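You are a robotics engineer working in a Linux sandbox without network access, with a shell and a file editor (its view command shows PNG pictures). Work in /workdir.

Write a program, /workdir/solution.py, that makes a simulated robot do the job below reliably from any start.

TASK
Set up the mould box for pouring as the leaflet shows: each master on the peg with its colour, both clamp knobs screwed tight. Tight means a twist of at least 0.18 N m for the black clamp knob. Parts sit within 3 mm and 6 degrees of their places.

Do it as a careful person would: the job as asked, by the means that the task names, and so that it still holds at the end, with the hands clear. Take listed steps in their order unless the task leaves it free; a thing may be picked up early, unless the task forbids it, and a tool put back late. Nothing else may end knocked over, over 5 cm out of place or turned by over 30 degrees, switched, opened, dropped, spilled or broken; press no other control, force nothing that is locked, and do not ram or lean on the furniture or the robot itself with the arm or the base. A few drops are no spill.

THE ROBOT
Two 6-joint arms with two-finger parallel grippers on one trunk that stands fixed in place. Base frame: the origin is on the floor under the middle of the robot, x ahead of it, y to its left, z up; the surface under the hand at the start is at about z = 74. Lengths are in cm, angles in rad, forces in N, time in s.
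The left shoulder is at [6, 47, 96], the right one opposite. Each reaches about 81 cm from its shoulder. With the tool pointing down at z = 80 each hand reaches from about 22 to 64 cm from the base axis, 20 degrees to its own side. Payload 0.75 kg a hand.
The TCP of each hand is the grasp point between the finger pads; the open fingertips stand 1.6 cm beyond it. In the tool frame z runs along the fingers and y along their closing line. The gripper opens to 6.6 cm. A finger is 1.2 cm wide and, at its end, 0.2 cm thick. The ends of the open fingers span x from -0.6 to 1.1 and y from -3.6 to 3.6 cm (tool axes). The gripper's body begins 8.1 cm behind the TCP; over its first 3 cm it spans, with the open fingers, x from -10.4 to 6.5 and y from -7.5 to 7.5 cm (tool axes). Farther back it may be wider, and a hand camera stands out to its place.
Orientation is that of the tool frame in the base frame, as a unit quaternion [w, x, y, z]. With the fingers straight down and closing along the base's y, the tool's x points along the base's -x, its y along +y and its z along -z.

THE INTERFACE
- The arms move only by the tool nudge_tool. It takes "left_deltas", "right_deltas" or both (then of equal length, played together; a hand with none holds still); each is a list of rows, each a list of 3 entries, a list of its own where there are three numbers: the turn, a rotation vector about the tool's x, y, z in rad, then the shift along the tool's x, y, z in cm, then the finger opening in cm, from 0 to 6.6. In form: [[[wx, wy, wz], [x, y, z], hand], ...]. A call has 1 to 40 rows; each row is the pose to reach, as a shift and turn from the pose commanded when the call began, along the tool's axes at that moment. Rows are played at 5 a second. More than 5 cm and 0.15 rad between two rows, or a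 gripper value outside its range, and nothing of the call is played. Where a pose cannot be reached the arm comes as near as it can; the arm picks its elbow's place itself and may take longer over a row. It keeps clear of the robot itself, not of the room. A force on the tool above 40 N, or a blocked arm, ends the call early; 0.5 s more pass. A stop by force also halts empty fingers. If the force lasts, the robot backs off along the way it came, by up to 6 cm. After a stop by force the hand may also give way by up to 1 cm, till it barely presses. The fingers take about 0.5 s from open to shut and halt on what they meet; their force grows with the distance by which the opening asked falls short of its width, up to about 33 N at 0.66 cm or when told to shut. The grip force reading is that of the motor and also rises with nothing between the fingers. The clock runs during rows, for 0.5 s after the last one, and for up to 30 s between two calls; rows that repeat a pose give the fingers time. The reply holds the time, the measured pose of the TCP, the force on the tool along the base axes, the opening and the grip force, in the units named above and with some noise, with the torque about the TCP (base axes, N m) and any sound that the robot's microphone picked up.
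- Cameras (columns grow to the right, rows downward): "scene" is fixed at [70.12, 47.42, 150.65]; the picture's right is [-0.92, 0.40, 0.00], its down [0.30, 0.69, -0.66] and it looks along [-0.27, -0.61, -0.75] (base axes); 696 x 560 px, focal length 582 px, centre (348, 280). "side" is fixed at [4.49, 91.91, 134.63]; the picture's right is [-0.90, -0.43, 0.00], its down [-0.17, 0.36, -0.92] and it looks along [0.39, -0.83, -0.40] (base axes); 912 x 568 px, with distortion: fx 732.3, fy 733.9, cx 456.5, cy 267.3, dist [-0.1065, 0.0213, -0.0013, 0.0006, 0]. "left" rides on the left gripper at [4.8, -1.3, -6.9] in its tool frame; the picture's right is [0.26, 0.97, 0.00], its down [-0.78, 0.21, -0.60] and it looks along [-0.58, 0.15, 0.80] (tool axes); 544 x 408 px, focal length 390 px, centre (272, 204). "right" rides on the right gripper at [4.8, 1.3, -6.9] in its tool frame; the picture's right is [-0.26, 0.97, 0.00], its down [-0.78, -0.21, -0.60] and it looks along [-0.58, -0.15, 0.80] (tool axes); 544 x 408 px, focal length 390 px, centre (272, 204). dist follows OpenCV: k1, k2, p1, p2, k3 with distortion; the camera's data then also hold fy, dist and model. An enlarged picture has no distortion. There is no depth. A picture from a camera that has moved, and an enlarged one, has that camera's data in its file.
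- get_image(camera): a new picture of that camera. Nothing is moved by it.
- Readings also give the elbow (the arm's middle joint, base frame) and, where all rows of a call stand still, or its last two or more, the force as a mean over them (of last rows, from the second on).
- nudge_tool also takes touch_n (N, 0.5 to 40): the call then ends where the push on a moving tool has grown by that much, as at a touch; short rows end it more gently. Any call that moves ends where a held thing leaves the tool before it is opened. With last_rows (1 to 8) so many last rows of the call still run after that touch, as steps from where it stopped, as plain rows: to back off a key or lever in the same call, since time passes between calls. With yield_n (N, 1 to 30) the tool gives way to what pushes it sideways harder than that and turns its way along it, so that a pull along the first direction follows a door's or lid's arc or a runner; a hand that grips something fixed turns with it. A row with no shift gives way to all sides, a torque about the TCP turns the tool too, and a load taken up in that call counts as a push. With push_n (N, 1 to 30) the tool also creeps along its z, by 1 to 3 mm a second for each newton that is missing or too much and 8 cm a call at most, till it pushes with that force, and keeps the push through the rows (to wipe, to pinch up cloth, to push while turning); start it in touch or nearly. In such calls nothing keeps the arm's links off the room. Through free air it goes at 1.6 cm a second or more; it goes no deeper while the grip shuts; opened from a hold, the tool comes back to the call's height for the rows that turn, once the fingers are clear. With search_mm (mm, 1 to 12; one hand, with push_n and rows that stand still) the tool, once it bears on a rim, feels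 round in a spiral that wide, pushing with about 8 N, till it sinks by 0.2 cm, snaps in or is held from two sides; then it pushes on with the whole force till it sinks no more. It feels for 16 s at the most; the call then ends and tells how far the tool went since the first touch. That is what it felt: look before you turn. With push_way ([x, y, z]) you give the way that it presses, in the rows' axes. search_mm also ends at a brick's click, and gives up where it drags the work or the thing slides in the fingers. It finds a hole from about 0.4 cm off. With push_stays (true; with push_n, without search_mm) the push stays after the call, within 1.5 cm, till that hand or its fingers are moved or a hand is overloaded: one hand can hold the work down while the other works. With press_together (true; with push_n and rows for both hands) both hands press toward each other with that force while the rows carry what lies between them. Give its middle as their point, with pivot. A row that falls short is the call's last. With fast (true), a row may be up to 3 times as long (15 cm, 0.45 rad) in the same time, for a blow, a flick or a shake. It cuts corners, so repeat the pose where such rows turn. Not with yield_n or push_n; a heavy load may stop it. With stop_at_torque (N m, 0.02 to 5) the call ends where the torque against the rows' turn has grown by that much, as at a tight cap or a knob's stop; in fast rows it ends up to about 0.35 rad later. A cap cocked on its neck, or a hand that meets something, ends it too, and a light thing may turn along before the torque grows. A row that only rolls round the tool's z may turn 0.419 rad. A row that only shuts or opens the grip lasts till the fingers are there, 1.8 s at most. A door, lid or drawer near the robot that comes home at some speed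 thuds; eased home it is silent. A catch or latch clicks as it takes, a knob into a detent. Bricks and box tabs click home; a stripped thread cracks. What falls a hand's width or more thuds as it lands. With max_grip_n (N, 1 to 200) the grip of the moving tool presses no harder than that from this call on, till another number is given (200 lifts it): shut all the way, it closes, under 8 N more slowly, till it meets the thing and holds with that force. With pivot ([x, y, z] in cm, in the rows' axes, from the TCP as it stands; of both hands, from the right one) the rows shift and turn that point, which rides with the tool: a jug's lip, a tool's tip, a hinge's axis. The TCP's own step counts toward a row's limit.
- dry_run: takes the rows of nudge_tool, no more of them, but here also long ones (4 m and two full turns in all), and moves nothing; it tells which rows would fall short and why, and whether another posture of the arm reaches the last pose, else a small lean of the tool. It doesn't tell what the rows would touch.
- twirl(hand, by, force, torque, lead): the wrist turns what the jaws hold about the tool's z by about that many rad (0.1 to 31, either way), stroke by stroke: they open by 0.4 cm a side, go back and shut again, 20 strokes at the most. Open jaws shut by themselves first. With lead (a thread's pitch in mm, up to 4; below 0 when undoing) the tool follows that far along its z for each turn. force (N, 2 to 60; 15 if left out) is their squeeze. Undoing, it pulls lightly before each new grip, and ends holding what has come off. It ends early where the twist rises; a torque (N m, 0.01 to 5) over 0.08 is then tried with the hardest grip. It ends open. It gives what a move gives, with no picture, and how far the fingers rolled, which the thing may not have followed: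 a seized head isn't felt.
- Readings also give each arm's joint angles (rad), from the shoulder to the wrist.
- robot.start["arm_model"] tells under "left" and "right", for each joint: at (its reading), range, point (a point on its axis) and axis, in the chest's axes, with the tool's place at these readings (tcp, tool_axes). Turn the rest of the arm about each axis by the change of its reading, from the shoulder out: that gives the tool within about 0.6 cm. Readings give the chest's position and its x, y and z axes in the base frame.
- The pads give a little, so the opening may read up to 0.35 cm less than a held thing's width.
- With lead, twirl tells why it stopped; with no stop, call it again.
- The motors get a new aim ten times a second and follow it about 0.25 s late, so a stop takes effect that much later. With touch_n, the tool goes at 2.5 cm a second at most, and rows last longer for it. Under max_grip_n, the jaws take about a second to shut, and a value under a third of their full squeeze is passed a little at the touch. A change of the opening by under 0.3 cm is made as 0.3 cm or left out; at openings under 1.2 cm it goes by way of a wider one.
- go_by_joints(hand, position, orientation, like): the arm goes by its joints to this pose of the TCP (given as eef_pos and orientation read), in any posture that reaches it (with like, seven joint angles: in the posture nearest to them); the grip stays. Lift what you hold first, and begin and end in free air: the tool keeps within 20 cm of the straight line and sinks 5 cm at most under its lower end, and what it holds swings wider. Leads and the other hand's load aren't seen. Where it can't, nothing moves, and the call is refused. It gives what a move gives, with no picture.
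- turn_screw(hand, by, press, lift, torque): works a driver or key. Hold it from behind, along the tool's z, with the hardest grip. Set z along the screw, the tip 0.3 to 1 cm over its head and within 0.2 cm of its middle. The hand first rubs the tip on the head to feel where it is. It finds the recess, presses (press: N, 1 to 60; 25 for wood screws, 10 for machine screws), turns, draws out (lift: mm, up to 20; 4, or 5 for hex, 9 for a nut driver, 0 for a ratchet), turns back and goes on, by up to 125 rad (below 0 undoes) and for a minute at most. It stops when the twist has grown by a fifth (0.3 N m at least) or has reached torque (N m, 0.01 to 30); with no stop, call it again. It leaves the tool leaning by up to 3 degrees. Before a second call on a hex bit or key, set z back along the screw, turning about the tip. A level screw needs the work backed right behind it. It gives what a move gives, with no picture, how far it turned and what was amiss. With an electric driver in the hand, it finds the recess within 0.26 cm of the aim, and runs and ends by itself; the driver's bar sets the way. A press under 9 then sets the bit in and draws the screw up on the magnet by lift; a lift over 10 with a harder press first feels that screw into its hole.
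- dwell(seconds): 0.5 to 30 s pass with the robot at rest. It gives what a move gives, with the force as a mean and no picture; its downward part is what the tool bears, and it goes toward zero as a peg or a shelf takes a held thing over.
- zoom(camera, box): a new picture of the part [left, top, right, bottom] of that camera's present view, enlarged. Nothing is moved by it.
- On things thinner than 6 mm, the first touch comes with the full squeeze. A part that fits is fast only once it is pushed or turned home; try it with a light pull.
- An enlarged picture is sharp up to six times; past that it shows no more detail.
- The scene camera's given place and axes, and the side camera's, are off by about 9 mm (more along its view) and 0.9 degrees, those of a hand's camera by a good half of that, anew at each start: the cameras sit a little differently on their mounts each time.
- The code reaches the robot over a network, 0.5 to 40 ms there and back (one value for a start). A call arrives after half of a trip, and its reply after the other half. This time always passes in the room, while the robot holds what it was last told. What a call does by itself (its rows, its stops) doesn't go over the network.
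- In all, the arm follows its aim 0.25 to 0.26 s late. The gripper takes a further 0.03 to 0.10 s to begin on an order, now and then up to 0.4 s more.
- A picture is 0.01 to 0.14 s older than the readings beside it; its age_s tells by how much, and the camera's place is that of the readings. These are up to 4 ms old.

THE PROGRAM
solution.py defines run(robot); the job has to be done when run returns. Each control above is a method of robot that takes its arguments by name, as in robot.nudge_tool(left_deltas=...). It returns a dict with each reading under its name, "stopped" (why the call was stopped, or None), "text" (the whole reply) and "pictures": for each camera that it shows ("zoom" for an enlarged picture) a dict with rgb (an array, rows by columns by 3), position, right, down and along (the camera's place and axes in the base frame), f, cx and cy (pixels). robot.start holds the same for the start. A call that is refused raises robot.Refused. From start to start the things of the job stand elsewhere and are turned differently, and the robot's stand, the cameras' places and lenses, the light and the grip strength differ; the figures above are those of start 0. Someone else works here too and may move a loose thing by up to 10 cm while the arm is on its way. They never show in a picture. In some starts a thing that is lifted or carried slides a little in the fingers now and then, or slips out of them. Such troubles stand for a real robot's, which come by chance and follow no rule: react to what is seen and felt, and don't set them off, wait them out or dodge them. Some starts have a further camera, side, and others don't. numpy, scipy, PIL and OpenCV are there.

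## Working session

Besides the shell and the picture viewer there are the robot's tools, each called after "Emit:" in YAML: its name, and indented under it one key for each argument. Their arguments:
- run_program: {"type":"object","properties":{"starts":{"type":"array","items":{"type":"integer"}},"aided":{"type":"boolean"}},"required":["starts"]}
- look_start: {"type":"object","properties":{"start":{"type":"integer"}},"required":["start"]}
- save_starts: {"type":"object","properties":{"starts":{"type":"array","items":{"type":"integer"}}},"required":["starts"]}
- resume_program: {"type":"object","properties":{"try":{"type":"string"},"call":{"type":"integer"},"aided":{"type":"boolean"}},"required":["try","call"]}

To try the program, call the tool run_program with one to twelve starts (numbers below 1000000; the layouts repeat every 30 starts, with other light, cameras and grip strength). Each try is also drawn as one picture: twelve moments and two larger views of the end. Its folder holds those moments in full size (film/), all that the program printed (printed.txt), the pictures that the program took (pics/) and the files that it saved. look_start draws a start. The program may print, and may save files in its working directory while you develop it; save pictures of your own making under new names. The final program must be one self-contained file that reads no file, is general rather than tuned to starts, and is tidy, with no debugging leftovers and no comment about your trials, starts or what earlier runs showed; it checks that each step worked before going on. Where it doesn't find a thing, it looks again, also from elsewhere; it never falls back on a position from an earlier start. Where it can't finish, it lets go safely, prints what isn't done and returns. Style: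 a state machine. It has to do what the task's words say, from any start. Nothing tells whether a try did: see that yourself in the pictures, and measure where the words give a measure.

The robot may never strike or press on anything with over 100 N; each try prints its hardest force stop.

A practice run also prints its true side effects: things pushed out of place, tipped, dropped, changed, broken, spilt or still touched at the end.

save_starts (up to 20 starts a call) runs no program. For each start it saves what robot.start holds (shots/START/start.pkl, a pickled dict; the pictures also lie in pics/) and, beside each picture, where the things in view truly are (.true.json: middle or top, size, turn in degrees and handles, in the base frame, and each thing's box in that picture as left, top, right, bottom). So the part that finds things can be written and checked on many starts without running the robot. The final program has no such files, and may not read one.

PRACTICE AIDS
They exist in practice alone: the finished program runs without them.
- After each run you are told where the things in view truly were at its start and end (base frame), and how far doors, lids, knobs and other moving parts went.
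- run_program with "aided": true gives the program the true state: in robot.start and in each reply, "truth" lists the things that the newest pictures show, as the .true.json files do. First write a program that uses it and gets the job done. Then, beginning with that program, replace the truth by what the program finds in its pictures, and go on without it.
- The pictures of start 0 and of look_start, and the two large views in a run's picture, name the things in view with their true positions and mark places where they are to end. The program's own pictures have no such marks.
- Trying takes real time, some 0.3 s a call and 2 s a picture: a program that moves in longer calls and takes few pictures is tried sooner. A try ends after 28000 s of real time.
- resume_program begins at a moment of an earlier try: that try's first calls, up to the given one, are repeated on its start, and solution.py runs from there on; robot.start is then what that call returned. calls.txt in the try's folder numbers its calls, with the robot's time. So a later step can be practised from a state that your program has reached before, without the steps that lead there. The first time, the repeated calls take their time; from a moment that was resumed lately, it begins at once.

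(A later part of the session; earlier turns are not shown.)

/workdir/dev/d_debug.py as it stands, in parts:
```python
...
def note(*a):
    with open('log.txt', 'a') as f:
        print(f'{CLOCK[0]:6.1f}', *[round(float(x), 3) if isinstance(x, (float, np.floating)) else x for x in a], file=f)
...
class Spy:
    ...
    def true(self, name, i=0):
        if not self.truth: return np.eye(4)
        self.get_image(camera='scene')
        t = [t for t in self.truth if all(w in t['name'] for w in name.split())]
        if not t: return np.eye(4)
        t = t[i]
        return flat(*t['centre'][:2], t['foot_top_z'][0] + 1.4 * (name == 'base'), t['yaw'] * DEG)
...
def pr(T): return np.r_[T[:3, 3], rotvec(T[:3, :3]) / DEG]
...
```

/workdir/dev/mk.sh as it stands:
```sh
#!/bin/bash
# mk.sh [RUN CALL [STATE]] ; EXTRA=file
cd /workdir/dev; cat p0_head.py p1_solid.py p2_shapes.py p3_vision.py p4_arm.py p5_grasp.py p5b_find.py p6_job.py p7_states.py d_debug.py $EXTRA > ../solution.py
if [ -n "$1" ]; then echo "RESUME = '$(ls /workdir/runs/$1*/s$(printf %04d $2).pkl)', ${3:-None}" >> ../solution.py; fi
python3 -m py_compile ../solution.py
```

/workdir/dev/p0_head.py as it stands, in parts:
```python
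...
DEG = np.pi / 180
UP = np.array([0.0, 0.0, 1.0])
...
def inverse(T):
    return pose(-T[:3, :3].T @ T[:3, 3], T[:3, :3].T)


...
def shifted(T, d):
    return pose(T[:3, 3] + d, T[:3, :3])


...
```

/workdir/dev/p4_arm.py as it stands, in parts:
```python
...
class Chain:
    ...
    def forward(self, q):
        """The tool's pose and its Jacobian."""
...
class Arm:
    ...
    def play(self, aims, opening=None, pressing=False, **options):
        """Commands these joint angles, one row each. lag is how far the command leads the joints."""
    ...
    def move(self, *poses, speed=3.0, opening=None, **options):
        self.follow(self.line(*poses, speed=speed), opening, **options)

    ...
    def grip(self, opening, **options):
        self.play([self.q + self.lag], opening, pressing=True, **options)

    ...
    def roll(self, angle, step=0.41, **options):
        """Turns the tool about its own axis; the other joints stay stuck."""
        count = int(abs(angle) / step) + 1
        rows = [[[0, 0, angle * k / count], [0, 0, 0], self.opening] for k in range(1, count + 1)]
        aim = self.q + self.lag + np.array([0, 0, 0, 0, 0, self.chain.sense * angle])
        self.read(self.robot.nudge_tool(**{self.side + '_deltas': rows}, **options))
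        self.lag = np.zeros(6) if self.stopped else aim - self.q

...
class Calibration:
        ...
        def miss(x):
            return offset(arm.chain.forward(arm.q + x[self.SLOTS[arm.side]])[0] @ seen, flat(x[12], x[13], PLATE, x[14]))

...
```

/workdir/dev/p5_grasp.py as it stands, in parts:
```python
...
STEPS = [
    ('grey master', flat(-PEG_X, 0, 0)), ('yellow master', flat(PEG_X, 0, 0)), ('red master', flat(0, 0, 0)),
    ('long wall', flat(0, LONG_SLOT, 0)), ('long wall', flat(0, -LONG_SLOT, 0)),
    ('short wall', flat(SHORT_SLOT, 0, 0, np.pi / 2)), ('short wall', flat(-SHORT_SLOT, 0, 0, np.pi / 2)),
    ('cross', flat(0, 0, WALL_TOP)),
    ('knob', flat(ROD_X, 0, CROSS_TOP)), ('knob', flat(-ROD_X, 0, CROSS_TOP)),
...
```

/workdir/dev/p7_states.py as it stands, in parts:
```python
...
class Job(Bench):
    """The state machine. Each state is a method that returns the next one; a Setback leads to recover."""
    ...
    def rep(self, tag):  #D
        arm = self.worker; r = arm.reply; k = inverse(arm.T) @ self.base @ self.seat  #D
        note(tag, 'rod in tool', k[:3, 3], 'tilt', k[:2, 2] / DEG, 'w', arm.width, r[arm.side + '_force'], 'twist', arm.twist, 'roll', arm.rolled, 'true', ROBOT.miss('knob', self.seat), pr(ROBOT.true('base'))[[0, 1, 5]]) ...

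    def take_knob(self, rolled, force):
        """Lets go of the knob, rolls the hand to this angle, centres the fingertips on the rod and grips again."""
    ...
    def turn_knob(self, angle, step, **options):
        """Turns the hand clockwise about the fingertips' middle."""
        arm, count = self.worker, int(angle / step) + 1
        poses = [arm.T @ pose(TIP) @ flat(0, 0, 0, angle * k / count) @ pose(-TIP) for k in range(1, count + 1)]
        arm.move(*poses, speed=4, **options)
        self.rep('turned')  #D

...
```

```bash
cd /workdir; cat dev/p2_shapes.py dev/p5_grasp.py dev/p5b_find.py
```

```text
def turned(material, profile, **options):
    """A body of revolution that need not be convex, as a stack of frustums."""
    return [lathe(material, pair, **options) for pair in zip(profile, profile[1:])]


@functools.lru_cache(maxsize=None)
def finger_solids(opening):
    """Both fingers in the tool frame."""
    tip = np.array([(-0.065, 0, 1.6), (0.925, 0, 1.6), (-0.065, 0.177, 1.6), (0.925, 0.177, 1.6)])
    foot = np.array([(-2.3, 0.62, -4.5), (2.62, 0.62, -4.5), (-2.01, 2.5, -4.5), (2.1, 2.904, -4.5)])
    waist = 0.85 * tip + 0.15 * foot
    root = [(x, y, z) for x, z in ((-1.8, -3.3), (2.1, -3.3), (-2.7, -6.5), (3.1, -4.6), (3.1, -6.5)) for y in (0.85, 2.9)]
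    return [Solid('finger', [(x, side * (y + opening / 2), z) for x, y, z in points], weight)
            for side in (-1, 1) for points, weight in (([*tip, *waist], 1.0), ([*waist, *foot], 1.0), (root, 0.0))]


HAND_BODY = [block('finger', (-3.2, 6.0), (-7.5, 7.5), (-15, -8.1)), block('finger', (-10.6, -3.2), (-2.6, 2.6), (-15, -8.1)),
             block('finger', (3.8, 6.5), (-2.4, 2.4), (-9, -6.2))]


def nominal_mount(side):
    """The hand camera's pose in the tool frame, as built."""
    s = 1 if side == 'left' else -1
    axes = np.array([[0.2563 * s, -0.7757, -0.5767], [0.9666, 0.2057 * s, 0.1529 * s], [0, -0.5966, 0.8025]])
    return pose((4.8, -1.29 * s, -6.95), Rotation.from_matrix(axes).as_matrix())


# The base's frame: origin in the middle of the plate's top, x from the grey peg to the yellow one.
TABLE, TRAY, PLATE = 74.0, 74.4, 75.4
PEG_X, PEG_TOP, POST_TOP, WALL_TOP = 3.42, 0.92, 4.44, 5.2
ROD_X, ROD_TOP, CROSS_TOP = 8.45, 7.4, 6.0
LONG_SLOT, SHORT_SLOT = 3.83, 6.045


def base_solids():
    solids = [block('plate', (-10.32, 10.32), (-6.6, 6.6), (-0.02, 0), 0.3),
              lathe('red', [(1.44, 0), (1.44, 0.05)]), lathe('yellow', [(1.44, 0), (1.44, 0.05)], PEG_X),
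              lathe('grey', [(1.44, 0), (1.44, 0.05)], -PEG_X, weight=0)]
    post = [((4.975, 5.726), (2.762, 3.504)), ((4.975, 6.82), (4.156, 4.604)),
            ((6.364, 6.82), (2.762, 4.604)), ((5.567, 6.82), (3.35, 4.604))]
    for sx in (-1, 1):
        for sy in (-1, 1):
            solids += [block('black', np.multiply(xs, sx), np.multiply(ys, sy), (0, POST_TOP)) for xs, ys in post]
        solids += [lathe('steel', [(0.5, 0), (0.5, WALL_TOP)], sx * ROD_X, weight=0, facets=12),
                   lathe('steel', [(0.3, WALL_TOP), (0.3, ROD_TOP)], sx * ROD_X, weight=0, facets=12)]
    return solids + [lathe('steel', [(0.4, 0), (0.4, PEG_TOP)], x, weight=0, facets=12) for x in (-PEG_X, 0, PEG_X)]


def knob_solids():
    lobe = [(-0.4, 1.316), (-0.22, 1.414), (-0.08, 1.482), (0.08, 1.482), (0.22, 1.414), (0.4, 1.316)]
    solids = [lathe('black', [(1.22, 0), (1.22, 0.65)]), lathe('black', [(1.28, 0.65), (1.28, 1.55)])]
    for k in range(3):
        ring = [(r * np.cos(a + n * np.pi / 3), r * np.sin(a + n * np.pi / 3)) for n in (k, k + 3) for a, r in lobe]
        solids.append(Solid('black', [(x, y, z) for x, y in ring for z in (0.65, 1.55)]))
    return solids


# A part's frame: origin in the middle of its underside, z up, x along its length.
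SHAPES = {
    'base': base_solids(),
    'grey master': turned('grey', [(1.16, 0), (1.186, 0.7), (1.113, 1.4), (0.894, 2.0), (0.623, 2.5), (0.443, 2.775),
                                   (0.596, 2.975), (0.596, 3.5)]),
    'red master': [lathe('red', [(1.145, 0), (1.137, 0.9), (1.079, 1.5), (0.928, 2.1), (0.75, 2.6), (0.537, 3.0),
                                 (0.348, 3.3), (0.08, 3.58)])],
    'yellow master': [lathe('yellow', [(0.91, 0), (0.91, 0.55)]),
                      lathe('yellow', [(0.91, 0.5), (1.121, 0.751), (1.121, 2.59), (0.988, 3.0), (0.72, 3.3), (0.3, 3.5)])],
    'long wall': [block('blue', (-5.45, 5.45), (-0.25, 0.25), (0, WALL_TOP))],
    'short wall': [block('blue', (-3.24, 3.24), (-0.25, 0.25), (0, WALL_TOP))],
    'cross': [block('green', (-9.72, 9.72), (-1.4, 1.4), (0, 0.78)), block('green', (-1.09, 1.09), (-4.41, 4.41), (0, 0.78))],
    'knob': knob_solids(),
    'cup': [lathe('orange', [(0.75, 0), (0.75, 1.17)]), lathe('orange', [(1.34, 1.17), (1.34, 1.49)]),
            lathe('orange', [(1.34, 1.49), (2.097, 2.645), (2.097, 3.6)])],
}




# ---------------------------------------------------------------- parts and grasps

DOWN = pose(R=np.diag([-1.0, 1.0, -1.0]))
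TIP = np.array([0.35, 0.0, 1.6])
ROUND = np.arange(24) * 15 * DEG

Kind = collections.namedtuple('Kind', 'width grip entry half play drop turns')
Kind.__doc__ = """width, grip: opening and squeeze of the fingers on the part; entry: its rise above the seat where it
meets its guide; half: how far from its middle the guides are; play: how far off it still enters, along and across; drop: how far it may slide home by itself;
turns: the turns about the upright that leave it the same."""

KINDS = {
    'grey master': Kind(2.35, 200, PEG_TOP, 0, (0.12, 0.12), 0, ROUND),
    'yellow master': Kind(2.25, 200, PEG_TOP, 0, (0.12, 0.12), 0, ROUND),
    'red master': Kind(2.28, 200, PEG_TOP, 0, (0.12, 0.12), 0, ROUND),
    'long wall': Kind(0.5, 200, POST_TOP, 5.3, (0.11, 0.075), 2.0, (0, np.pi)),
    'short wall': Kind(0.5, 200, POST_TOP, 3.1, (0.11, 0.075), 2.0, (0, np.pi)),
    'cross': Kind(5.0, 200, ROD_TOP - WALL_TOP, ROD_X, (0.09, 0.09), 0, (0, np.pi)),
    'knob': Kind(2.9, 200, ROD_TOP - CROSS_TOP, 0, (0.1, 0.1), 0, ROUND),
    'cup': Kind(4.2, 10, 1.17, 0, (0.12, 0.12), 0, ROUND),
}

# The leaflet's steps: which part goes where in the base's frame.
STEPS = [
    ('grey master', flat(-PEG_X, 0, 0)), ('yellow master', flat(PEG_X, 0, 0)), ('red master', flat(0, 0, 0)),
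    ('long wall', flat(0, LONG_SLOT, 0)), ('long wall', flat(0, -LONG_SLOT, 0)),
    ('short wall', flat(SHORT_SLOT, 0, 0, np.pi / 2)), ('short wall', flat(-SHORT_SLOT, 0, 0, np.pi / 2)),
    ('cross', flat(0, 0, WALL_TOP)),
    ('knob', flat(ROD_X, 0, CROSS_TOP)), ('knob', flat(-ROD_X, 0, CROSS_TOP)),
    ('cup', flat(0, 0, CROSS_TOP - 1.17)),
]


def tool(p=(0, 0, 0), yaw=0.0, pitch=0.0, roll=0.0, deeper=0.0):
    """The tool with its fingertips at p, or that much deeper along the fingers."""
    lean = pose(R=turn([roll, 0, 0]) @ turn([0, -pitch, 0]))
    return flat(*p, yaw) @ lean @ DOWN @ pose(deeper * UP - TIP)


def back(T, distance):
    return T @ pose(-distance * UP)


def hand(T, opening):
    return finger_solids(round(min(opening, 6.6), 1)) + HAND_BODY, T


def lowest(bodies):
    return min((solid.points @ T[2, :3]).min() + T[2, 3] for solids, T in bodies for solid in solids)


@functools.lru_cache(maxsize=None)
def grasps(kind):
    """Ways to hold a part: (cost, the tool's pose in the part's frame)."""
    if 'master' in kind:
        height = 1.4 if 'yellow' in kind else 0.95
        return [(abs(pitch) / 10, tool((0, 0, height), yaw, pitch * DEG, deeper=0.35))
                for yaw in ROUND for pitch in (0, 12, -12, 25, -25)]
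    if 'wall' in kind:
        return [(abs(pitch) / 12 + abs(x) / 3 + (2.2 - depth), tool((x, 0, WALL_TOP - depth), yaw, pitch * DEG))
                for yaw in (0, np.pi) for pitch in (0, 12, -12, 24, -24, 35, -35)
                for x in ((0, 1.3, -1.3, 2.6, -2.6) if 'long' in kind else (0, 1.3, -1.3)) for depth in (2.2, 1.5)]
    if kind == 'cross':
        # In two opposite inner corners, so that it hangs in balance.
        return [(abs(pitch) / 8, tool((0, 0, 0.78), yaw * DEG, pitch * DEG, deeper=1.05))
                for yaw in (41.4, -41.4, 138.6, -138.6) for pitch in (0, 6, -6, 12, -12, 18, -18, 25, -25)]
    if kind == 'knob':
        return [(0, tool((0, 0, 0.35), yaw + np.pi / 2) @ pose((0.28, 0, 0))) for yaw in ROUND[::4]]
    return [(abs(pitch) / 10, tool((0, 0, 3.0), yaw, pitch * DEG, deeper=0.7)) for yaw in ROUND for pitch in (0, 12, -12, 25, -25)]


# ---------------------------------------------------------------- finding things

# How each part can come to rest, as its tilt in degrees.
RESTS = {'grey master': (0, 100), 'yellow master': (0, 90), 'red master': (0, 96), 'long wall': (0, 90),
         'short wall': (0, 90), 'cross': (0,), 'knob': (0, 180, 90), 'cup': (0, 180, 63)}
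SPOTS = [(56, -9), (56, 9), (56, 27), (56, -27), (56, -45), (56, 45), (38, -18), (38, 18), (36, 0), (36, -38), (36, 38),
         (24, -16), (24, 16), (45, -58), (45, 58)]


def middle(kind):
    return np.array([0, 0, max(s.high[2] for s in SHAPES[kind]) / 2])


def spread_of(kind, T, shift, rise, tilt, spin):
    """Covariance of a part's pose; a round part has no spin to find, and a standing wall may lean."""
    axis = np.outer(T[:3, 2], T[:3, 2])
    spin = spin if KINDS[kind].half or kind == 'knob' else 1e-3
    P = np.diag(np.square([shift, shift, rise, 0, 0, 0]))
    P[3:, 3:] = tilt ** 2 * (np.eye(3) - axis) + spin ** 2 * axis
    if 'wall' in kind and abs(T[2, 2]) > 0.9:
        P[3:, 3:] += 0.05 ** 2 * np.outer(T[:3, 0], T[:3, 0])
    return P


def search(view, kind, point, radius, tilts, others):
    """The best fit of a part that rests near a point, or None if none is convincing."""
    solids, fits = SHAPES[kind], []
    for tilt in tilts:
        T = pose(R=turn([tilt * DEG, 0, 0]))
        floor = TRAY + 0.9 * (kind == 'cross')
        T = shifted(T, np.r_[point[:2] - apply(T, middle(kind))[:2], floor - lowest([(solids, T)])])
        period = np.pi if KINDS[kind].half else 2 * np.pi if tilt % 180 else np.pi / 3 if kind == 'knob' else 0.1
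        for start in sweep(view, solids, T, radius, np.arange(0, period - 0.01, np.pi / 18), 2, 0.3):
            fit = Fit([view], solids, start, spread_of(kind, start, 1, 0.5, 0.2 if tilt % 180 else 0.02, 0.2), others, (12, 6, 3, 3))
            if fit.support < 0.68 or fit.count < 15:
                continue
            plain, colour = filling(view, solids, fit.T, others)
            ends = [fit.hits[side * fit.points[:, 0] > solids[0].high[0] - 0.05] for side in (-1, 1) if KINDS[kind].half]
            whole = all(len(hits) < 4 or hits.mean() > 0.4 for hits in ends)
            note('  search', kind, tilt, pr(fit.T)[[0, 1, 2, 5]], fit.support, fit.count, plain, colour, whole)  #D
            if whole and plain > 0.85 and colour > 0.25 and clearance([(solids, fit.T)], others) > -0.4:
                fits.append(fit)
    return max(fits, key=lambda f: f.support, default=None)


def search_base(view, solids, point, others=()):
    """The best fit of the base anywhere near a point, or None."""
    spread = [1, 1, 1, 0.03, 0.03, 0.1]
    starts = sweep(view, solids, flat(*point[:2], PLATE), 13, np.arange(24) * np.pi / 24, 4)
    best = max((Fit([view], solids, T, spread, others, WIDE) for T in starts), key=lambda f: f.support * min(f.count, 150), default=None)
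    if best is None:
        return None
    # Only the pegs' colours tell one end from the other.
    ends = view.project(apply(best.T, [(x + np.cos(a), np.sin(a), 0.1) for x in (PEG_X, -PEG_X) for a in ROUND]))[0]
    x, y = np.clip(ends.round().astype(int), 0, view.size - 1).T
    yellow = view.coloured('yellow')[y, x].reshape(2, -1).mean(1)
    note('  search base', pr(best.T), best.support, best.count, yellow)  #D
    if abs(yellow[0] - yellow[1]) < 0.15:
        return None
    best = Fit([view], solids, best.T @ flat(0, 0, 0, np.pi * (yellow[1] > yellow[0])), spread, others, WIDE)
    return best if best.support > 0.7 and best.count > 100 else None
```

```bash
cd /workdir; cat dev/t11.py; W=420 ./l 022_start2 | tail -22; cat dev/p3_vision.py
```

```text
def t11(job):
    def state():
        arm = job.thing.arm; thing = job.thing
        def rep(tag):
            r = arm.reply
            note(tag, pr(job.progress()), 'w', arm.width, r[arm.side + '_force'], r[arm.side + '_ft_torque'], 'q5', arm.q[5], 'true', ROBOT.miss('knob', job.seat), pr(ROBOT.true('base')))
            note([ (t['centre'], t['yaw']) for t in ROBOT.truth if 'knob' in t['name']])
        arm.move(job.goal(0.3), speed=0.6)
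        rep('down')
        for k in range(4):
            r = ROBOT.twirl(hand=arm.side, by=12, force=15, torque=0.25, lead=1.0)
            print(r['text']); print(r.keys())
            arm.read(r); rep('twirl')
            v = job.other(arm).look(apply(job.base, job.seat[:3, 3]), 3); show('k', v)
            if r['stopped']: break
    state.__self__ = job; state.__name__ = 'check'
    return state
 412.8 == check call 358 cpu 1 v1
 415.1 TEXT stops so far: 1, the hardest at 41 N
 415.1 down [-0.17 -0.03 0.9 0.1 -0.28 -0.39] w 2.79 [0.0, 1.0, 5.1] [-0.2, 0.3, -0.04] q5 -0.065 true [-0.02 0.03 0.6 0. 0. 0.] [29.3 -0.3 75.4 0. 0. 170.]
 415.1 [([21.0, 1.2, 82.8], -70.0), ([48.1, -50.0, 75.2], -89.0)]
 484.8 TEXT stops so far: 1, the hardest at 41 N
 484.8 TEXT fingers rolled: 8.046
 484.8 TEXT strokes: 6
 484.8 twirl [-0.36 0.26 1.46 0.35 2.37 -157.98] w 6.6 [0.2, 1.2, -0.4] [0.0, -0.03, 0.0] q5 2.677 true [0.07 0.04 0.5 -0. -0. -93.] [29.1 0. 75.4 0. 0. 168.]
 484.8 [([20.9, 1.7, 82.7], -165.0), ([48.1, -50.0, 75.2], -89.0)]
 550.3 STOPPED twirl the grip shut on nothing
 550.3 TEXT stops so far: 1, the hardest at 41 N
 550.3 TEXT fingers rolled: 6.283
 550.3 TEXT strokes: 3
 550.3 TEXT stopped: the grip shut on nothing
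 550.3 twirl [-1.19 -0.34 1.57 0.92 1.28 23.07] w 0.0 [0.1, 1.1, 0.6] [0.07, -0.02, 0.01] q5 -0.465 true [0.01 -0.01 0.4 -0. -0. -95.] [29.1 -0.1 75.4 0. 0. 169.]
 550.3 [([20.8, 1.5, 82.6], -166.0), ([48.1, -50.0, 75.2], -89.0)]
# ---------------------------------------------------------------- pictures

WIDE = (20, 10, 5, 3, 3)


class View:
    """A picture with its camera's pose, and the bodies that ride in front of that camera."""

    def __init__(self, picture, T, fixed):
        self.rgb = np.asarray(picture['rgb'], np.float32)
        self.size = np.array(self.rgb.shape[1::-1])
        self.f = float(picture['f'])
        self.centre = np.array([picture['cx'], picture['cy']]) - 0.5
        self.T, self.fixed = T, fixed

    def project(self, X):
        """Pixels and depths of points."""
        P = (np.atleast_2d(X) - self.T[:3, 3]) @ self.T[:3, :3]
        return self.centre + self.f * P[:, :2] / np.maximum(P[:, 2:], 1e-3), P[:, 2]

    def rays(self, pixels):
        d = (np.atleast_2d(pixels) - self.centre) / self.f
        return np.c_[d, np.ones(len(d))] @ self.T[:3, :3].T

    def on_level(self, pixels, z):
        rays = self.rays(pixels)
        return self.T[:3, 3] + rays * ((z - self.T[2, 3]) / rays[:, 2:])

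    def holds(self, pixels, margin=0):
        return ((pixels >= margin) & (pixels <= self.size - 1 - margin)).all(-1)

    def cast(self, pixels, bodies):
        """Depth and material of the nearest solid at these pixels."""
        rays = self.rays(pixels)
        depth = np.full(len(rays), np.inf)
        material = np.full(len(rays), NOTHING)
        for solids, T in bodies:
            origin, local = apply(inverse(T), self.T[:3, 3]), rays @ T[:3, :3]
            for solid in solids:
                corners, z = self.project(apply(T, solid.points))
                near = np.nonzero(((pixels >= corners.min(0)) & (pixels <= corners.max(0))).all(1) | (z.min() < 0.1))[0]
                if len(near):
                    t = solid.distance(origin, local[near])
                    first = t < depth[near]
                    depth[near[first]], material[near[first]] = t[first], solid.material
        return depth, material

    def hidden(self):
        """Mask of the pixels that the hands cover."""
        coarse = np.mgrid[0:self.size[1]:4, 0:self.size[0]:4][::-1].transpose(1, 2, 0)
        covered = self.cast(coarse.reshape(-1, 2) + 1.5, self.fixed)[1].reshape(coarse.shape[:2]) != NOTHING
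        return cv2.resize(cv2.dilate(covered.astype(np.uint8), np.ones((3, 3))), tuple(self.size)) > 0

    def logs(self):
        """The smoothed picture in log R, G, B, undefined behind the hands."""
        return np.where(self.hidden[..., None], np.float32('nan'), np.log(cv2.GaussianBlur(self.rgb, (0, 0), 1.2) + 12))

    def coloured(self, material):
        """Mask of the pixels that have a material's colour."""
        red, yellow = self.logs[..., 0] - self.logs[..., 1], self.logs[..., 1] - self.logs[..., 2]
        if material in ('grey', 'black'):
            light = np.nan_to_num(self.logs.mean(2))
            dark = cv2.morphologyEx(light, cv2.MORPH_CLOSE, np.ones((int(self.f / 6),) * 2)) - light
            return (np.abs(red) < 0.16) & (np.abs(yellow) < 0.2) & (dark > 0.25)
        return {'red': (red > 0.5) & (yellow < 0.42), 'orange': (red > 0.4) & (yellow > 0.42),
                'yellow': (red < 0.35) & (yellow > 0.5), 'green': (red < -0.2) & (yellow > 0.08),
                'blue': (red < -0.12) & (yellow < -0.12)}[material]

    def sample(self, pixels):
        pixels = pixels.astype(np.float32)
        return cv2.remap(self.rgb, pixels[..., 0], pixels[..., 1], cv2.INTER_LINEAR, borderMode=cv2.BORDER_REPLICATE)


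class Outline:
    """Points on the visible outline of a body in one view, each with the contrast expected across it."""

    def __init__(self, view, solids, T, others=(), spacing=4.0, margin=4):
        self.view = view
        eye = apply(inverse(T), view.T[:3, 3])
        rows = [np.zeros((0, 11))]
        for solid in solids:
            if solid.weight > 0:
                rows.append(self.rim(solid, T, eye, spacing))
        rows = np.vstack(rows)
        X = apply(T, rows[:, :3])
        pixel, depth = view.project(X)
        along = unit(view.project(X + 0.01 * rows[:, 3:6] @ T[:3, :3].T)[0] - pixel)
        normal = along[:, ::-1] * [1, -1]
        outward = view.project(X + 0.01 * rows[:, 6:9] @ T[:3, :3].T)[0] - pixel
        normal *= np.sign((normal * outward).sum(1))[:, None]
        keep = view.holds(pixel, margin) & (depth > 1)
        rows, pixel, normal, depth = rows[keep], pixel[keep], normal[keep], depth[keep]
        scene = [(solids, T), *others, *view.fixed]
        probes = np.vstack([pixel - 0.3 * normal, pixel - 2.5 * normal, pixel + 0.7 * normal, pixel + 3 * normal])
        far, seen = (a.reshape(4, -1) for a in view.cast(probes, scene))
        own = rows[:, 9].astype(int)
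        keep = (seen[0] == own) & (seen[1] == own) & (seen[2] != own) & (seen[3] == seen[2]) & (far[2] > depth - 0.25)
        keep &= seen[2] != MATERIALS.index('finger')
        keep &= (seen[2] != MATERIALS.index('steel')) | (own < MATERIALS.index('black'))
        self.points, self.weight = rows[keep, :3], rows[keep, 10]
        self.pixel, self.normal = pixel[keep], normal[keep]
        own, beyond = own[keep], seen[2][keep]
        self.mix = np.where((own < beyond)[:, None, None], MIX[own], -MIX[np.minimum(beyond, NOTHING - 1)])

    def rim(self, solid, T, eye, spacing):
        """Evenly spread points of a solid's silhouette: place, tangent, outward way, material, weight."""
        first, second = solid.sides
        edge = (first[:, :3] @ eye + first[:, 3] > 0) != (second[:, :3] @ eye + second[:, 3] > 0)
        a, b = solid.ends[0][edge], solid.ends[1][edge]
        ends = [self.view.project(apply(T, e))[0] for e in (a, b)]
        length = np.minimum(np.linalg.norm(ends[0] - ends[1], axis=1), 1500) + 1e-6
        total = np.cumsum(length)
        at = np.arange(spacing / 2, length.sum(), spacing)
        i = np.searchsorted(total, at)
        share = ((total[i] - at) / length[i])[:, None]
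        outward = unit(first[edge, :3] + second[edge, :3])
        return np.c_[a[i] * share + b[i] * (1 - share), unit(b - a)[i], outward[i],
                     np.full(len(i), solid.material), np.full(len(i), solid.weight)]

    def search(self, reach):
        """Finds, across the outline, the edges in the picture that have the expected contrast."""
        steps = np.arange(-reach - 4, reach + 5)
        line = self.pixel[:, None] + steps[None, :, None] * self.normal[:, None]
        side = (self.normal[:, ::-1] * [1, -1])[:, None]
        colour = sum(self.view.sample(line + k * side) for k in (-1, 0, 1)) / 3
        smooth = (colour[:, :-2] + 2 * colour[:, 1:-1] + colour[:, 2:]) / 4
        slope = np.linalg.norm(smooth[:, 2:] - smooth[:, :-2], axis=2)
        slope /= 2 + 0.12 * np.minimum(smooth[:, 1:-1].mean(2), 100)
        tone = np.log(colour + 12) @ self.mix
        drop = (tone[:, 1:-7] + tone[:, 2:-6] - tone[:, 6:-2] - tone[:, 7:-1]).max(2) / 2
        before, here, after = slope[:, 1:-3], slope[:, 2:-2], slope[:, 3:-1]
        peak = (here > before) & (here >= after) & self.view.holds(line[:, 4:-4], 2)
        self.strength = np.clip((drop - 0.15) / 0.6, 0, 1) * np.minimum(here, 1) * peak
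        self.edges = steps[4:-4] + 0.5 * (before - after) / np.minimum(before - 2 * here + after, -1e-6) * peak

    def match(self, T, scale):
        """For the body at T: the gap to the likeliest edge, how much it counts, and its slope by the pose."""
        X = apply(T, self.points)
        pixel, depth = self.view.project(X)
        gaps = self.edges - ((pixel - self.pixel) * self.normal).sum(1)[:, None]
        merit = self.strength / (1 + (gaps / scale) ** 2) ** 2
        best = np.arange(len(X)), merit.argmax(1)
        aside = (self.normal * (pixel - self.view.centre)).sum(1)
        slope = (np.c_[self.view.f * self.normal, -aside] / depth[:, None]) @ self.view.T[:3, :3].T
        return gaps[best], merit[best], np.c_[slope, np.cross(X - T[:3, 3], slope)]


class Fit:
    """Pose of a body that best explains its outline in some views, given a guess and that guess's spread."""

    def __init__(self, views, solids, guess, spread, others=(), reaches=(14, 6, 3), start=None):
        prior = np.diag(1 / np.square(spread)) if np.ndim(spread) == 1 else np.linalg.inv(spread)
        self.T = guess if start is None else start
        self.information, self.support, self.count = prior, 0.0, 0
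        for reach in reaches:
            self.outlines = [o for o in (Outline(v, solids, self.T, others) for v in views) if len(o.points)]
            if not self.outlines:
                return
            for outline in self.outlines:
                outline.search(reach)
            weight = np.concatenate([o.weight for o in self.outlines])
            for scale in np.geomspace(reach * 0.8, max(reach / 4, 1.2), 7):
                gap, merit, slope = (np.concatenate(a) for a in zip(*(o.match(self.T, scale) for o in self.outlines)))
                weighted = slope.T * merit * weight / scale ** 2
                self.information = weighted @ slope + prior
                step = np.linalg.solve(self.information, weighted @ gap - prior @ offset(self.T, guess))
                self.T = moved(self.T, step)
        self.points, self.hits = np.vstack([o.points for o in self.outlines]), (np.abs(gap) < 1.5) & (merit > 0.08)
        self.count, self.support = len(gap), float(self.hits @ weight / weight.sum())


def sweep(view, solids, guess, radius, yaws=(0.0,), count=3, least=-1.0):
    """The best few poses on a level grid round the guess, by the contrast along the outline."""
    bare = copy.copy(view)
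    bare.fixed = []
    pixel_size = max(view.project(guess[:3, 3])[1][0], 5) / view.f
    step = max(4 * pixel_size, radius / 25)
    gap = step / pixel_size
    axis = np.arange(-int(radius / step) - 1, int(radius / step) + 2) * step
    grid = np.array([(x, y, 0) for x in axis for y in axis if np.hypot(x, y) <= radius + step])
    found = []
    for yaw in yaws:
        T = moved(guess, np.array([0, 0, 0, 0, 0, yaw]))
        outline = Outline(bare, solids, T, margin=-2000)
        pick = np.arange(0, len(outline.points), len(outline.points) // 150 + 1)
        if len(pick) < 8:
            continue
        X = apply(T, outline.points[pick])[None] + grid[:, None]
        pixels = view.project(X.reshape(-1, 3))[0].reshape(len(grid), -1, 2)
        inner, outer = (cv2.remap(view.logs, (pixels + k * outline.normal[pick]).astype(np.float32), None, cv2.INTER_NEAREST,
                                  borderValue=(np.nan,) * 3) for k in (-gap, gap))
        drop = np.clip(np.einsum('gpc,pcm->gpm', inner - outer, outline.mix[pick]).max(2) / 0.7, -0.5, 1)
        score = np.nan_to_num(drop, nan=0.15) @ outline.weight[pick] / outline.weight[pick].sum()
        found += [(score[i], yaw, grid[i], shifted(T, grid[i])) for i in np.argsort(-score)[:60]]
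    best = []
    for entry in sorted(found, key=lambda e: -e[0]):
        if len(best) < count and entry[0] > least and all(norm(entry[2] - b[2]) > 3 * step or abs(entry[1] - b[1]) > 0.3 for b in best):
            best.append(entry)
    return [entry[3] for entry in best]


def seeds(view, material, spacing, known):
    """Points over the table where the picture shows a material's colour that the known bodies don't explain."""
    room = cv2.distanceTransform(view.coloured(material).astype(np.uint8), cv2.DIST_L2, 3)
    same = [MATERIALS.index(m) for m in (('grey', 'black', 'steel', 'finger') if material in ('grey', 'black') else (material,))]
    while room.max() > 1.9:
        pixel = np.array(np.unravel_index(room.argmax(), room.shape)[::-1], float)
        point = view.on_level(pixel, TABLE + 1.8)[0]
        distance = view.project(point)[1][0]
        scale = view.f / np.clip(distance, 10, 80)
        thick = room.max() > scale * (0.15 if spacing > 3 else 0.35)
        fresh = view.cast(pixel[None], known)[1][0] not in same
        cv2.circle(room, (int(pixel[0]), int(pixel[1])), int(scale * (spacing if fresh else 1)), 0, -1)
        if thick and fresh and 5 < distance < 70 and 14 < point[0] < 71 and abs(point[1]) < 70:
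            yield point


def filling(view, solids, T, others):
    """Which share of a body is in plain view, and which share of that has the body's colour."""
    corners = view.project(apply(T, np.vstack([s.points for s in solids])))[0]
    pixels = np.stack(np.meshgrid(*np.linspace(corners.min(0), corners.max(0), 24).T), -1).reshape(-1, 2)
    depth = view.cast(pixels, [(solids, T)])[0]
    plain = np.isfinite(depth) & view.holds(pixels) & (view.cast(pixels, [*others, *view.fixed])[0] > depth)
    x, y = pixels[plain].round().astype(int).T
    coloured = view.coloured(MATERIALS[solids[0].material])[y, x]
    return plain.sum() / np.isfinite(depth).sum(), coloured.sum() / max(len(x), 1)
```

```bash
cd /workdir; grep -h TEXT runs/*/log.txt | cut -c8-110 | sed 's/[0-9.]\+/N/g' | sort | uniq -c | sort -rn | head -20; for s in 40 41; do echo == $s; W=170 ./l 027_start$s | grep -E "turned|tighten rod|relaxed|STOP|SETB" | sed 's/rod in tool//;s/tilt \[[^]]*\]//;s/stopped in row \([0-9]*\).*/row \1/' | sed -E 's/true \[([^ ]+) ([^ ]+) ([^ ]+) [^ ]+ [^ ]+ ([^ ]+)\]/z \3 yaw \4/' | awk '/tighten/{n++; if (n%2) next} {print}' | head -34; done
```

```text
     70 TEXT stops so far: N, the hardest at N N
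     21 TEXT right joints allow a turn about the tool's z of: [N, -N]
      9 TEXT stopped in row N (left hand): it sank and bears again, or is held from two sides; the commanded po
      5 TEXT the left tool went since the first touch: [N, -N, -N]
      5 TEXT the left tool went since the first touch: [-N, N, -N]
      4 TEXT left joints allow a turn about the tool's z of: [N, -N]
      3 TEXT left hand out of reach, approached as far as the arm can: row N (row N: the arm would meet the oth
      2 TEXT strokes: N
      2 TEXT right hand out of reach, approached as far as the arm can: row N (row N: the arm would meet the ro
      2 TEXT left hand out of reach, approached as far as the arm can: row N (row N: the arm would meet the rob
      2 TEXT fingers rolled: N
      1 TEXT the left tool went since the first touch: [N, N, -N]
      1 TEXT the left tool went since the first touch: [-N, -N, -N]
      1 TEXT stopped: the grip shut on nothing
      1 TEXT stopped in row N (right hand): the held thing left the tool; the commanded pose is now the measure
      1 TEXT stopped in row N (right hand): the held thing left the tool; the commanded pose is now the measur
      1 TEXT stopped in row N (right hand): the force on the tool passed its limit at N N (the readings are fr
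      1 TEXT right hand out of reach, approached as far as the arm can: row N (row N: the arm would meet the 
      1 TEXT left hand out of reach, approached as far as the arm can: row N (row N: the arm can't take that po
== 40
 161.5 STOPPED nudge_tool row 33
 161.5 turned  [0.44 0.15 1.71]  w 2.6 [1.1, 3.5, 3.2] twist -0.071 roll 1.219 z 0.6 yaw 22. [29.5 -0.6 -21.]
 171.6 tighten  [0.14 -0.05 1.74]  w 2.63 [1.2, 2.1, -0.7] twist 0.02 roll -0.936 z 0.6 yaw 21. [29.3 -1.6 -27.]
 173.7 tighten  [0.11 -0.07 1.75]  w 2.63 [1.1, 0.9, -0.3] twist 0.069 roll -0.86 z 0.6 yaw 17. [29.3 -1.6 -27.]
 176.1 tighten  [0. -0.14 1.77]  w 2.63 [2.2, 2.2, -0.5] twist 0.031 roll -0.779 z 0.6 yaw 13. [29.3 -1.7 -27.]
 178.2 tighten  [-0.01 -0.13 1.78]  w 2.63 [3.4, 3.4, 0.0] twist 0.062 roll -0.695 z 0.6 yaw 8. [29.3 -1.7 -27.]
 180.4 tighten  [-0.02 -0.13 1.79]  w 2.63 [2.1, 0.7, 0.1] twist 0.031 roll -0.615 z 0.6 yaw 4. [29.3 -1.7 -27.]
 182.5 tighten  [-0.03 -0.12 1.81]  w 2.63 [1.3, 0.6, -0.1] twist 0.051 roll -0.532 z 0.6 yaw -1. [29.2 -1.7 -27.]
 184.6 tighten  [-0.03 -0.11 1.8]  w 2.63 [2.1, 2.1, -0.8] twist 0.08 roll -0.46 z 0.6 yaw -5. [29.2 -1.7 -27.]
 201.1 turned  [0.56 0.02 1.88]  w 2.77 [4.2, 4.1, 1.0] twist 0.019 roll 2.833 z 0.5 yaw 26. [29.3 -1.8 -27.]
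 220.0 turned  [0.32 -0.04 2.1]  w 2.83 [1.2, 1.3, -2.0] twist 0.031 roll 2.855 z 0.4 yaw 60. [29.3 -1.8 -27.]
 240.4 turned  [0.4 -0.13 1.96]  w 2.77 [2.0, -0.1, -2.3] twist 0.011 roll 2.861 z 0.3 yaw 113. [29.5 -1.6 -26.]
 261.1 turned  [0.38 -0.04 1.93]  w 2.77 [1.1, 1.1, -2.4] twist 0.03 roll 2.844 z 0.2 yaw 144. [29.5 -1.6 -26.]
 281.9 turned  [0.53 0. 1.82]  w 2.8 [1.9, 2.1, -3.7] twist 0.02 roll 2.875 z 0.1 yaw 174. [29.5 -1.7 -26.]
 301.7 turned  [0.36 -0.08 2.]  w 2.77 [4.0, 4.3, 0.3] twist 0.05 roll 2.86 z 0. yaw -156. [29.6 -1.6 -26.]
 315.5 STOPPED nudge_tool row 12
 315.5 turned  [-0.84 -0.04 2.1]  w 2.63 [2.1, 0.5, 1.8] twist -0.049 roll -1.41 z 0. yaw 172. [29.7 -1.6 -25.]
 323.0 tighten  [0.36 0.1 2.06]  w 2.77 [0.8, 1.2, 1.4] twist 0.211 roll -0.952 z 0. yaw 169. [29.7 -1.6 -25.]
 325.2 tighten  [0.38 0.09 2.06]  w 2.77 [0.4, 0.9, 1.5] twist 0.221 roll -0.872 z 0. yaw 167. [29.7 -1.6 -25.]
 327.3 tighten  [0.38 0.08 2.06]  w 2.74 [0.0, -1.5, 1.6] twist 0.171 roll -0.786 z 0. yaw 166. [29.7 -1.6 -25.]
 329.5 tighten  [0.42 0.08 2.04]  w 2.72 [3.7, 4.1, 5.0] twist 0.27 roll -0.718 z 0. yaw 166. [29.7 -1.6 -25.]
 331.6 tighten  [0.44 0.07 2.03]  w 2.72 [1.3, 2.0, 3.5] twist 0.3 roll -0.648 z 0. yaw 163. [29.7 -1.6 -25.]
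 332.5 relaxed  [0.44 0.07 2.03]  w 2.72 [-3.4, -4.8, 0.3] twist -0.06 roll -0.645 z 0. yaw 163. [29.7 -1.6 -25.]
 379.2 STOPPED nudge_tool row 28
 379.2 turned  [0.36 0.18 1.88]  w 2.63 [0.6, 0.2, -1.7] twist -0.02 roll 0.654 z 0.6 yaw 23. [29.5 -1.7 -24.]
 387.6 tighten  [0.37 -0.07 1.96]  w 2.77 [2.9, 7.4, -0.2] twist 0.07 roll -0.909 z 0.6 yaw 19. [29.5 -1.7 -24.]
 389.7 tighten  [0.32 -0.18 1.97]  w 2.77 [0.7, 1.2, 0.3] twist 0.04 roll -0.829 z 0.6 yaw 14. [29.5 -1.8 -23.]
 391.9 tighten  [0.31 -0.19 1.96]  w 2.77 [0.2, 1.2, -0.1] twist 0.06 roll -0.749 z 0.6 yaw 9. [29.5 -1.8 -23.]
 394.0 tighten  [0.26 -0.23 1.97]  w 2.77 [-0.2, 0.5, -1.3] twist 0.021 roll -0.66 z 0.6 yaw 4. [29.5 -1.8 -23.]
 396.3 tighten  [0.22 -0.26 1.96]  w 2.77 [-0.2, 0.2, 0.3] twist 0.02 roll -0.579 z 0.6 yaw -0. [29.4 -1.8 -23.]
 398.6 tighten  [0.18 -0.26 1.98]  w 2.77 [0.1, -2.4, -0.5] twist 0.031 roll -0.501 z 0.6 yaw -4. [29.4 -1.8 -23.]
 400.7 tighten  [0.16 -0.24 1.97]  w 2.77 [0.2, -0.1, 0.0] twist 0.04 roll -0.43 z 0.6 yaw -8. [29.4 -1.8 -23.]
 420.8 turned  [0.25 -0.06 2.33]  w 2.8 [0.2, 0.4, -4.7] twist -0.011 roll 2.859 z 0.5 yaw 26. [29.4 -1.8 -23.]
 440.4 turned  [0.31 -0.04 1.91]  w 2.77 [0.6, 0.7, -3.4] twist 0.05 roll 2.847 z 0.4 yaw 55. [29.4 -1.7 -24.]
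== 41
 170.6 turned  [0.37 0. 1.94]  w 2.77 [3.1, 5.0, -4.9] twist 0.05 roll 2.853 z 0.6 yaw -85. [29. -1.8 -4.]
 189.6 turned  [0.34 0. 1.95]  w 2.81 [4.8, 6.2, -0.2] twist 0.05 roll 2.856 z 0.5 yaw -51. [29.1 -1.8 -4.]
 207.8 turned  [0.39 -0.05 1.98]  w 2.84 [-0.3, 0.5, -2.7] twist 0.03 roll 2.873 z 0.4 yaw -9. [29.1 -1.7 -4.]
 229.9 turned  [0.52 -0.01 2.21]  w 2.77 [1.8, 2.7, 0.3] twist 0.03 roll 2.857 z 0.3 yaw 34. [29.1 -1.7 -4.]
 249.0 turned  [0.48 -0.01 2.08]  w 2.77 [3.3, 3.1, 0.1] twist 0.05 roll 2.86 z 0.2 yaw 66. [29.1 -1.7 -4.]
 267.6 turned  [0.26 0.01 1.97]  w 2.83 [1.7, 1.3, -0.8] twist 0.07 roll 2.87 z 0.1 yaw 101. [29.2 -1.7 -3.]
 288.6 turned  [0.35 -0.05 2.01]  w 2.75 [-0.5, -1.9, -2.6] twist 0.02 roll 2.866 z 0. yaw 152. [29.3 -1.5 -2.]
 301.6 STOPPED nudge_tool row 17
 301.6 turned  [0.35 -0.03 1.93]  w 2.83 [3.1, 5.2, 3.7] twist -0.05 roll -0.866 z 0. yaw 41. [29.3 -1.5 -2.]
 309.0 tighten  [0.29 -0.04 1.86]  w 2.72 [0.0, -1.2, -1.2] twist 0.229 roll -0.938 z 0. yaw 38. [29.3 -1.5 -2.]
 311.0 tighten  [0.21 -0.1 1.86]  w 2.72 [-1.6, -1.8, -1.6] twist 0.24 roll -0.86 z 0. yaw 35. [29.3 -1.5 -2.]
 312.9 tighten  [0.22 -0.08 1.84]  w 2.72 [2.9, 4.3, -0.7] twist 0.261 roll -0.79 z 0. yaw 32. [29.3 -1.5 -2.]
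 314.7 relaxed  [0.16 -0.1 1.87]  w 2.72 [2.1, 4.1, -0.1] twist -0.05 roll -0.747 z 0. yaw 31. [29.3 -1.5 -3.]
 359.5 STOPPED nudge_tool row 18
 359.5 turned  [0.3 -0.36 1.81]  w 2.59 [-0.4, -0.4, 0.4] twist -0.04 roll -0.655 z 0.6 yaw 99. [29.1 -1.8 0.]
 366.0 tighten  [0.28 -0.13 1.92]  w 2.75 [1.6, 4.2, 0.6] twist 0.021 roll -0.949 z 0.6 yaw 97. [29.1 -1.9 0.]
 368.1 tighten  [0.24 -0.17 1.89]  w 2.75 [0.8, 4.0, 0.0] twist 0.01 roll -0.869 z 0.6 yaw 93. [29.1 -1.9 0.]
 370.0 tighten  [0.22 -0.18 1.89]  w 2.75 [1.9, 5.2, 0.5] twist 0.01 roll -0.794 z 0.6 yaw 88. [29.1 -1.9 0.]
 371.9 tighten  [0.18 -0.2 1.89]  w 2.75 [1.8, 5.5, -0.4] twist 0.03 roll -0.714 z 0.6 yaw 84. [29. -1.9 0.]
 373.9 tighten  [0.15 -0.19 1.89]  w 2.75 [0.2, 1.7, -1.6] twist 0.03 roll -0.631 z 0.6 yaw 79. [29. -1.9 0.]
 375.8 tighten  [0.12 -0.2 1.89]  w 2.75 [0.0, 2.0, -0.9] twist 0.04 roll -0.556 z 0.6 yaw 75. [29. -1.9 0.]
 377.8 tighten  [0.08 -0.21 1.88]  w 2.75 [0.9, 2.4, -0.7] twist 0.041 roll -0.475 z 0.6 yaw 70. [29. -2. 0.]
 397.2 turned  [0.88 0.16 1.92]  w 2.77 [-0.2, -1.6, 0.2] twist 0.069 roll 2.857 z 0.5 yaw 108. [28.8 -2.1 1.]
 416.5 turned  [0.46 0.13 2.02]  w 2.79 [2.6, 4.2, -1.2] twist 0.011 roll 2.853 z 0.4 yaw 141. [28.8 -2.1 1.]
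 440.1 turned  [0.46 0.1 1.96]  w 2.83 [1.2, 3.5, -1.2] twist -0.01 roll 2.841 z 0.3 yaw 175. [28.8 -2.1 1.]
 462.1 turned  [0.44 0.07 2.04]  w 2.84 [1.0, 4.8, -1.7] twist 0.07 roll 2.859 z 0.2 yaw -150. [28.7 -2.2 1.]
 486.1 turned  [0.39 0.05 1.88]  w 2.77 [1.4, -0.6, -2.6] twist 0.05 roll 2.856 z 0.1 yaw -103. [28.7 -2.1 1.]
 512.4 turned  [0.56 0.06 2.1]  w 2.81 [1.2, 1.8, -3.5] twist 0.0 roll 2.862 z 0. yaw -70. [28.6 -2.1 1.]
 528.8 STOPPED nudge_tool row 19
 528.8 turned  [0.25 -0.16 2.1]  w 2.83 [0.3, -0.6, -0.4] twist -0.06 roll -0.544 z 0. yaw 159. [28.6 -2.1 1.]
 535.7 tighten  [0.22 -0.08 2.03]  w 2.77 [2.3, 2.9, -0.3] twist 0.159 roll -0.986 z 0. yaw 158. [28.5 -2.2 1.]
 537.6 tighten  [0.21 -0.09 2.04]  w 2.77 [1.9, 0.9, -1.9] twist 0.27 roll -0.913 z 0. yaw 153. [28.5 -2.2 2.]
 539.6 tighten  [0.21 -0.1 2.04]  w 2.77 [1.6, 1.2, -0.4] twist 0.33 roll -0.838 z 0. yaw 150. [28.5 -2.2 1.]
 540.4 relaxed  [0.2 -0.1 2.04]  w 2.77 [2.3, 3.5, -0.3] twist -0.04 roll -0.837 z 0. yaw 149. [28.5 -2.2 2.]
```

```bash
cd /workdir/dev; cat ed.py; cat > t15.py <<'EOF'
STEPS[:] = STEPS[7:9]
def raw(self, tag):
    arm = self.worker; r = arm.reply; k = inverse(arm.T) @ self.base @ self.seat
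    z = arm.chain.forward(arm.q)[0][:3, 2]; tq = np.array(r[arm.side + '_ft_torque'])
    m = ROBOT.miss('knob', self.seat)
    note(tag, 'rod', k[:3, 3], 'w', arm.width, r[arm.side + '_force'], tq, 'tw', -tq @ z, arm.twist, 'roll', round(arm.rolled / DEG, 1), 'z', m[2], 'yaw', m[5], pr(ROBOT.true('base'))[[0, 1, 5]], 'STOP' if arm.stopped else '')
def screw(self):
    thing = self.thing
    thing.arm, thing.T, self.worker = None, self.base @ shifted(self.seat, 0.6 * UP), thing.arm
    self.rep = lambda tag: None
    arm = self.worker
    self.take_knob(-2.85, 8); raw(self, 'FIRST')
    for k in range(14):
        self.turn_knob(0.4, 0.13); raw(self, 'FIRST')
    for _ in range(10):
        self.take_knob(-2.85, 8)
        self.turn_knob(5.7, 0.13, stop_at_torque=0.1); raw(self, 'RUN')
        if arm.stopped: break
    note([t for t in ROBOT.truth if 'knob' in t['name']])
    for k, lim in enumerate((0.15, 0.2, 0.2, 0.25, 0.25, 0.3, 0.3, 0.35, 0.4, 0.5, 0.6)):
        self.take_knob(-1.0 + 0.4 * (k % 3), 200); raw(self, f'TAKEN {lim}')
        self.turn_knob(1.2, 0.031, stop_at_torque=lim); raw(self, f'LIM {lim}')
        for j in range(3):
            arm.roll(0.025, 0.05); raw(self, '   step')
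        arm.play([arm.q])
    note([t for t in ROBOT.truth if 'knob' in t['name']])
    arm.grip(4.4); arm.move(shifted(arm.T, 4 * UP), speed=1.5)
    return None
Job.screw = screw
EOF
EXTRA=t15.py ./mk.sh
```

```text
def sub(f,a,b,n=1):
    f='/workdir/dev/'+f
    s=open(f).read(); assert s.count(a)>=1,(f,a); open(f,'w').write(s.replace(a,b) if n==0 else s.replace(a,b,n))
def between(f,a,b,new):
    f='/workdir/dev/'+f
    s=open(f).read(); i=s.index(a); j=s.index(b,i); open(f,'w').write(s[:i]+new+s[j:])
```

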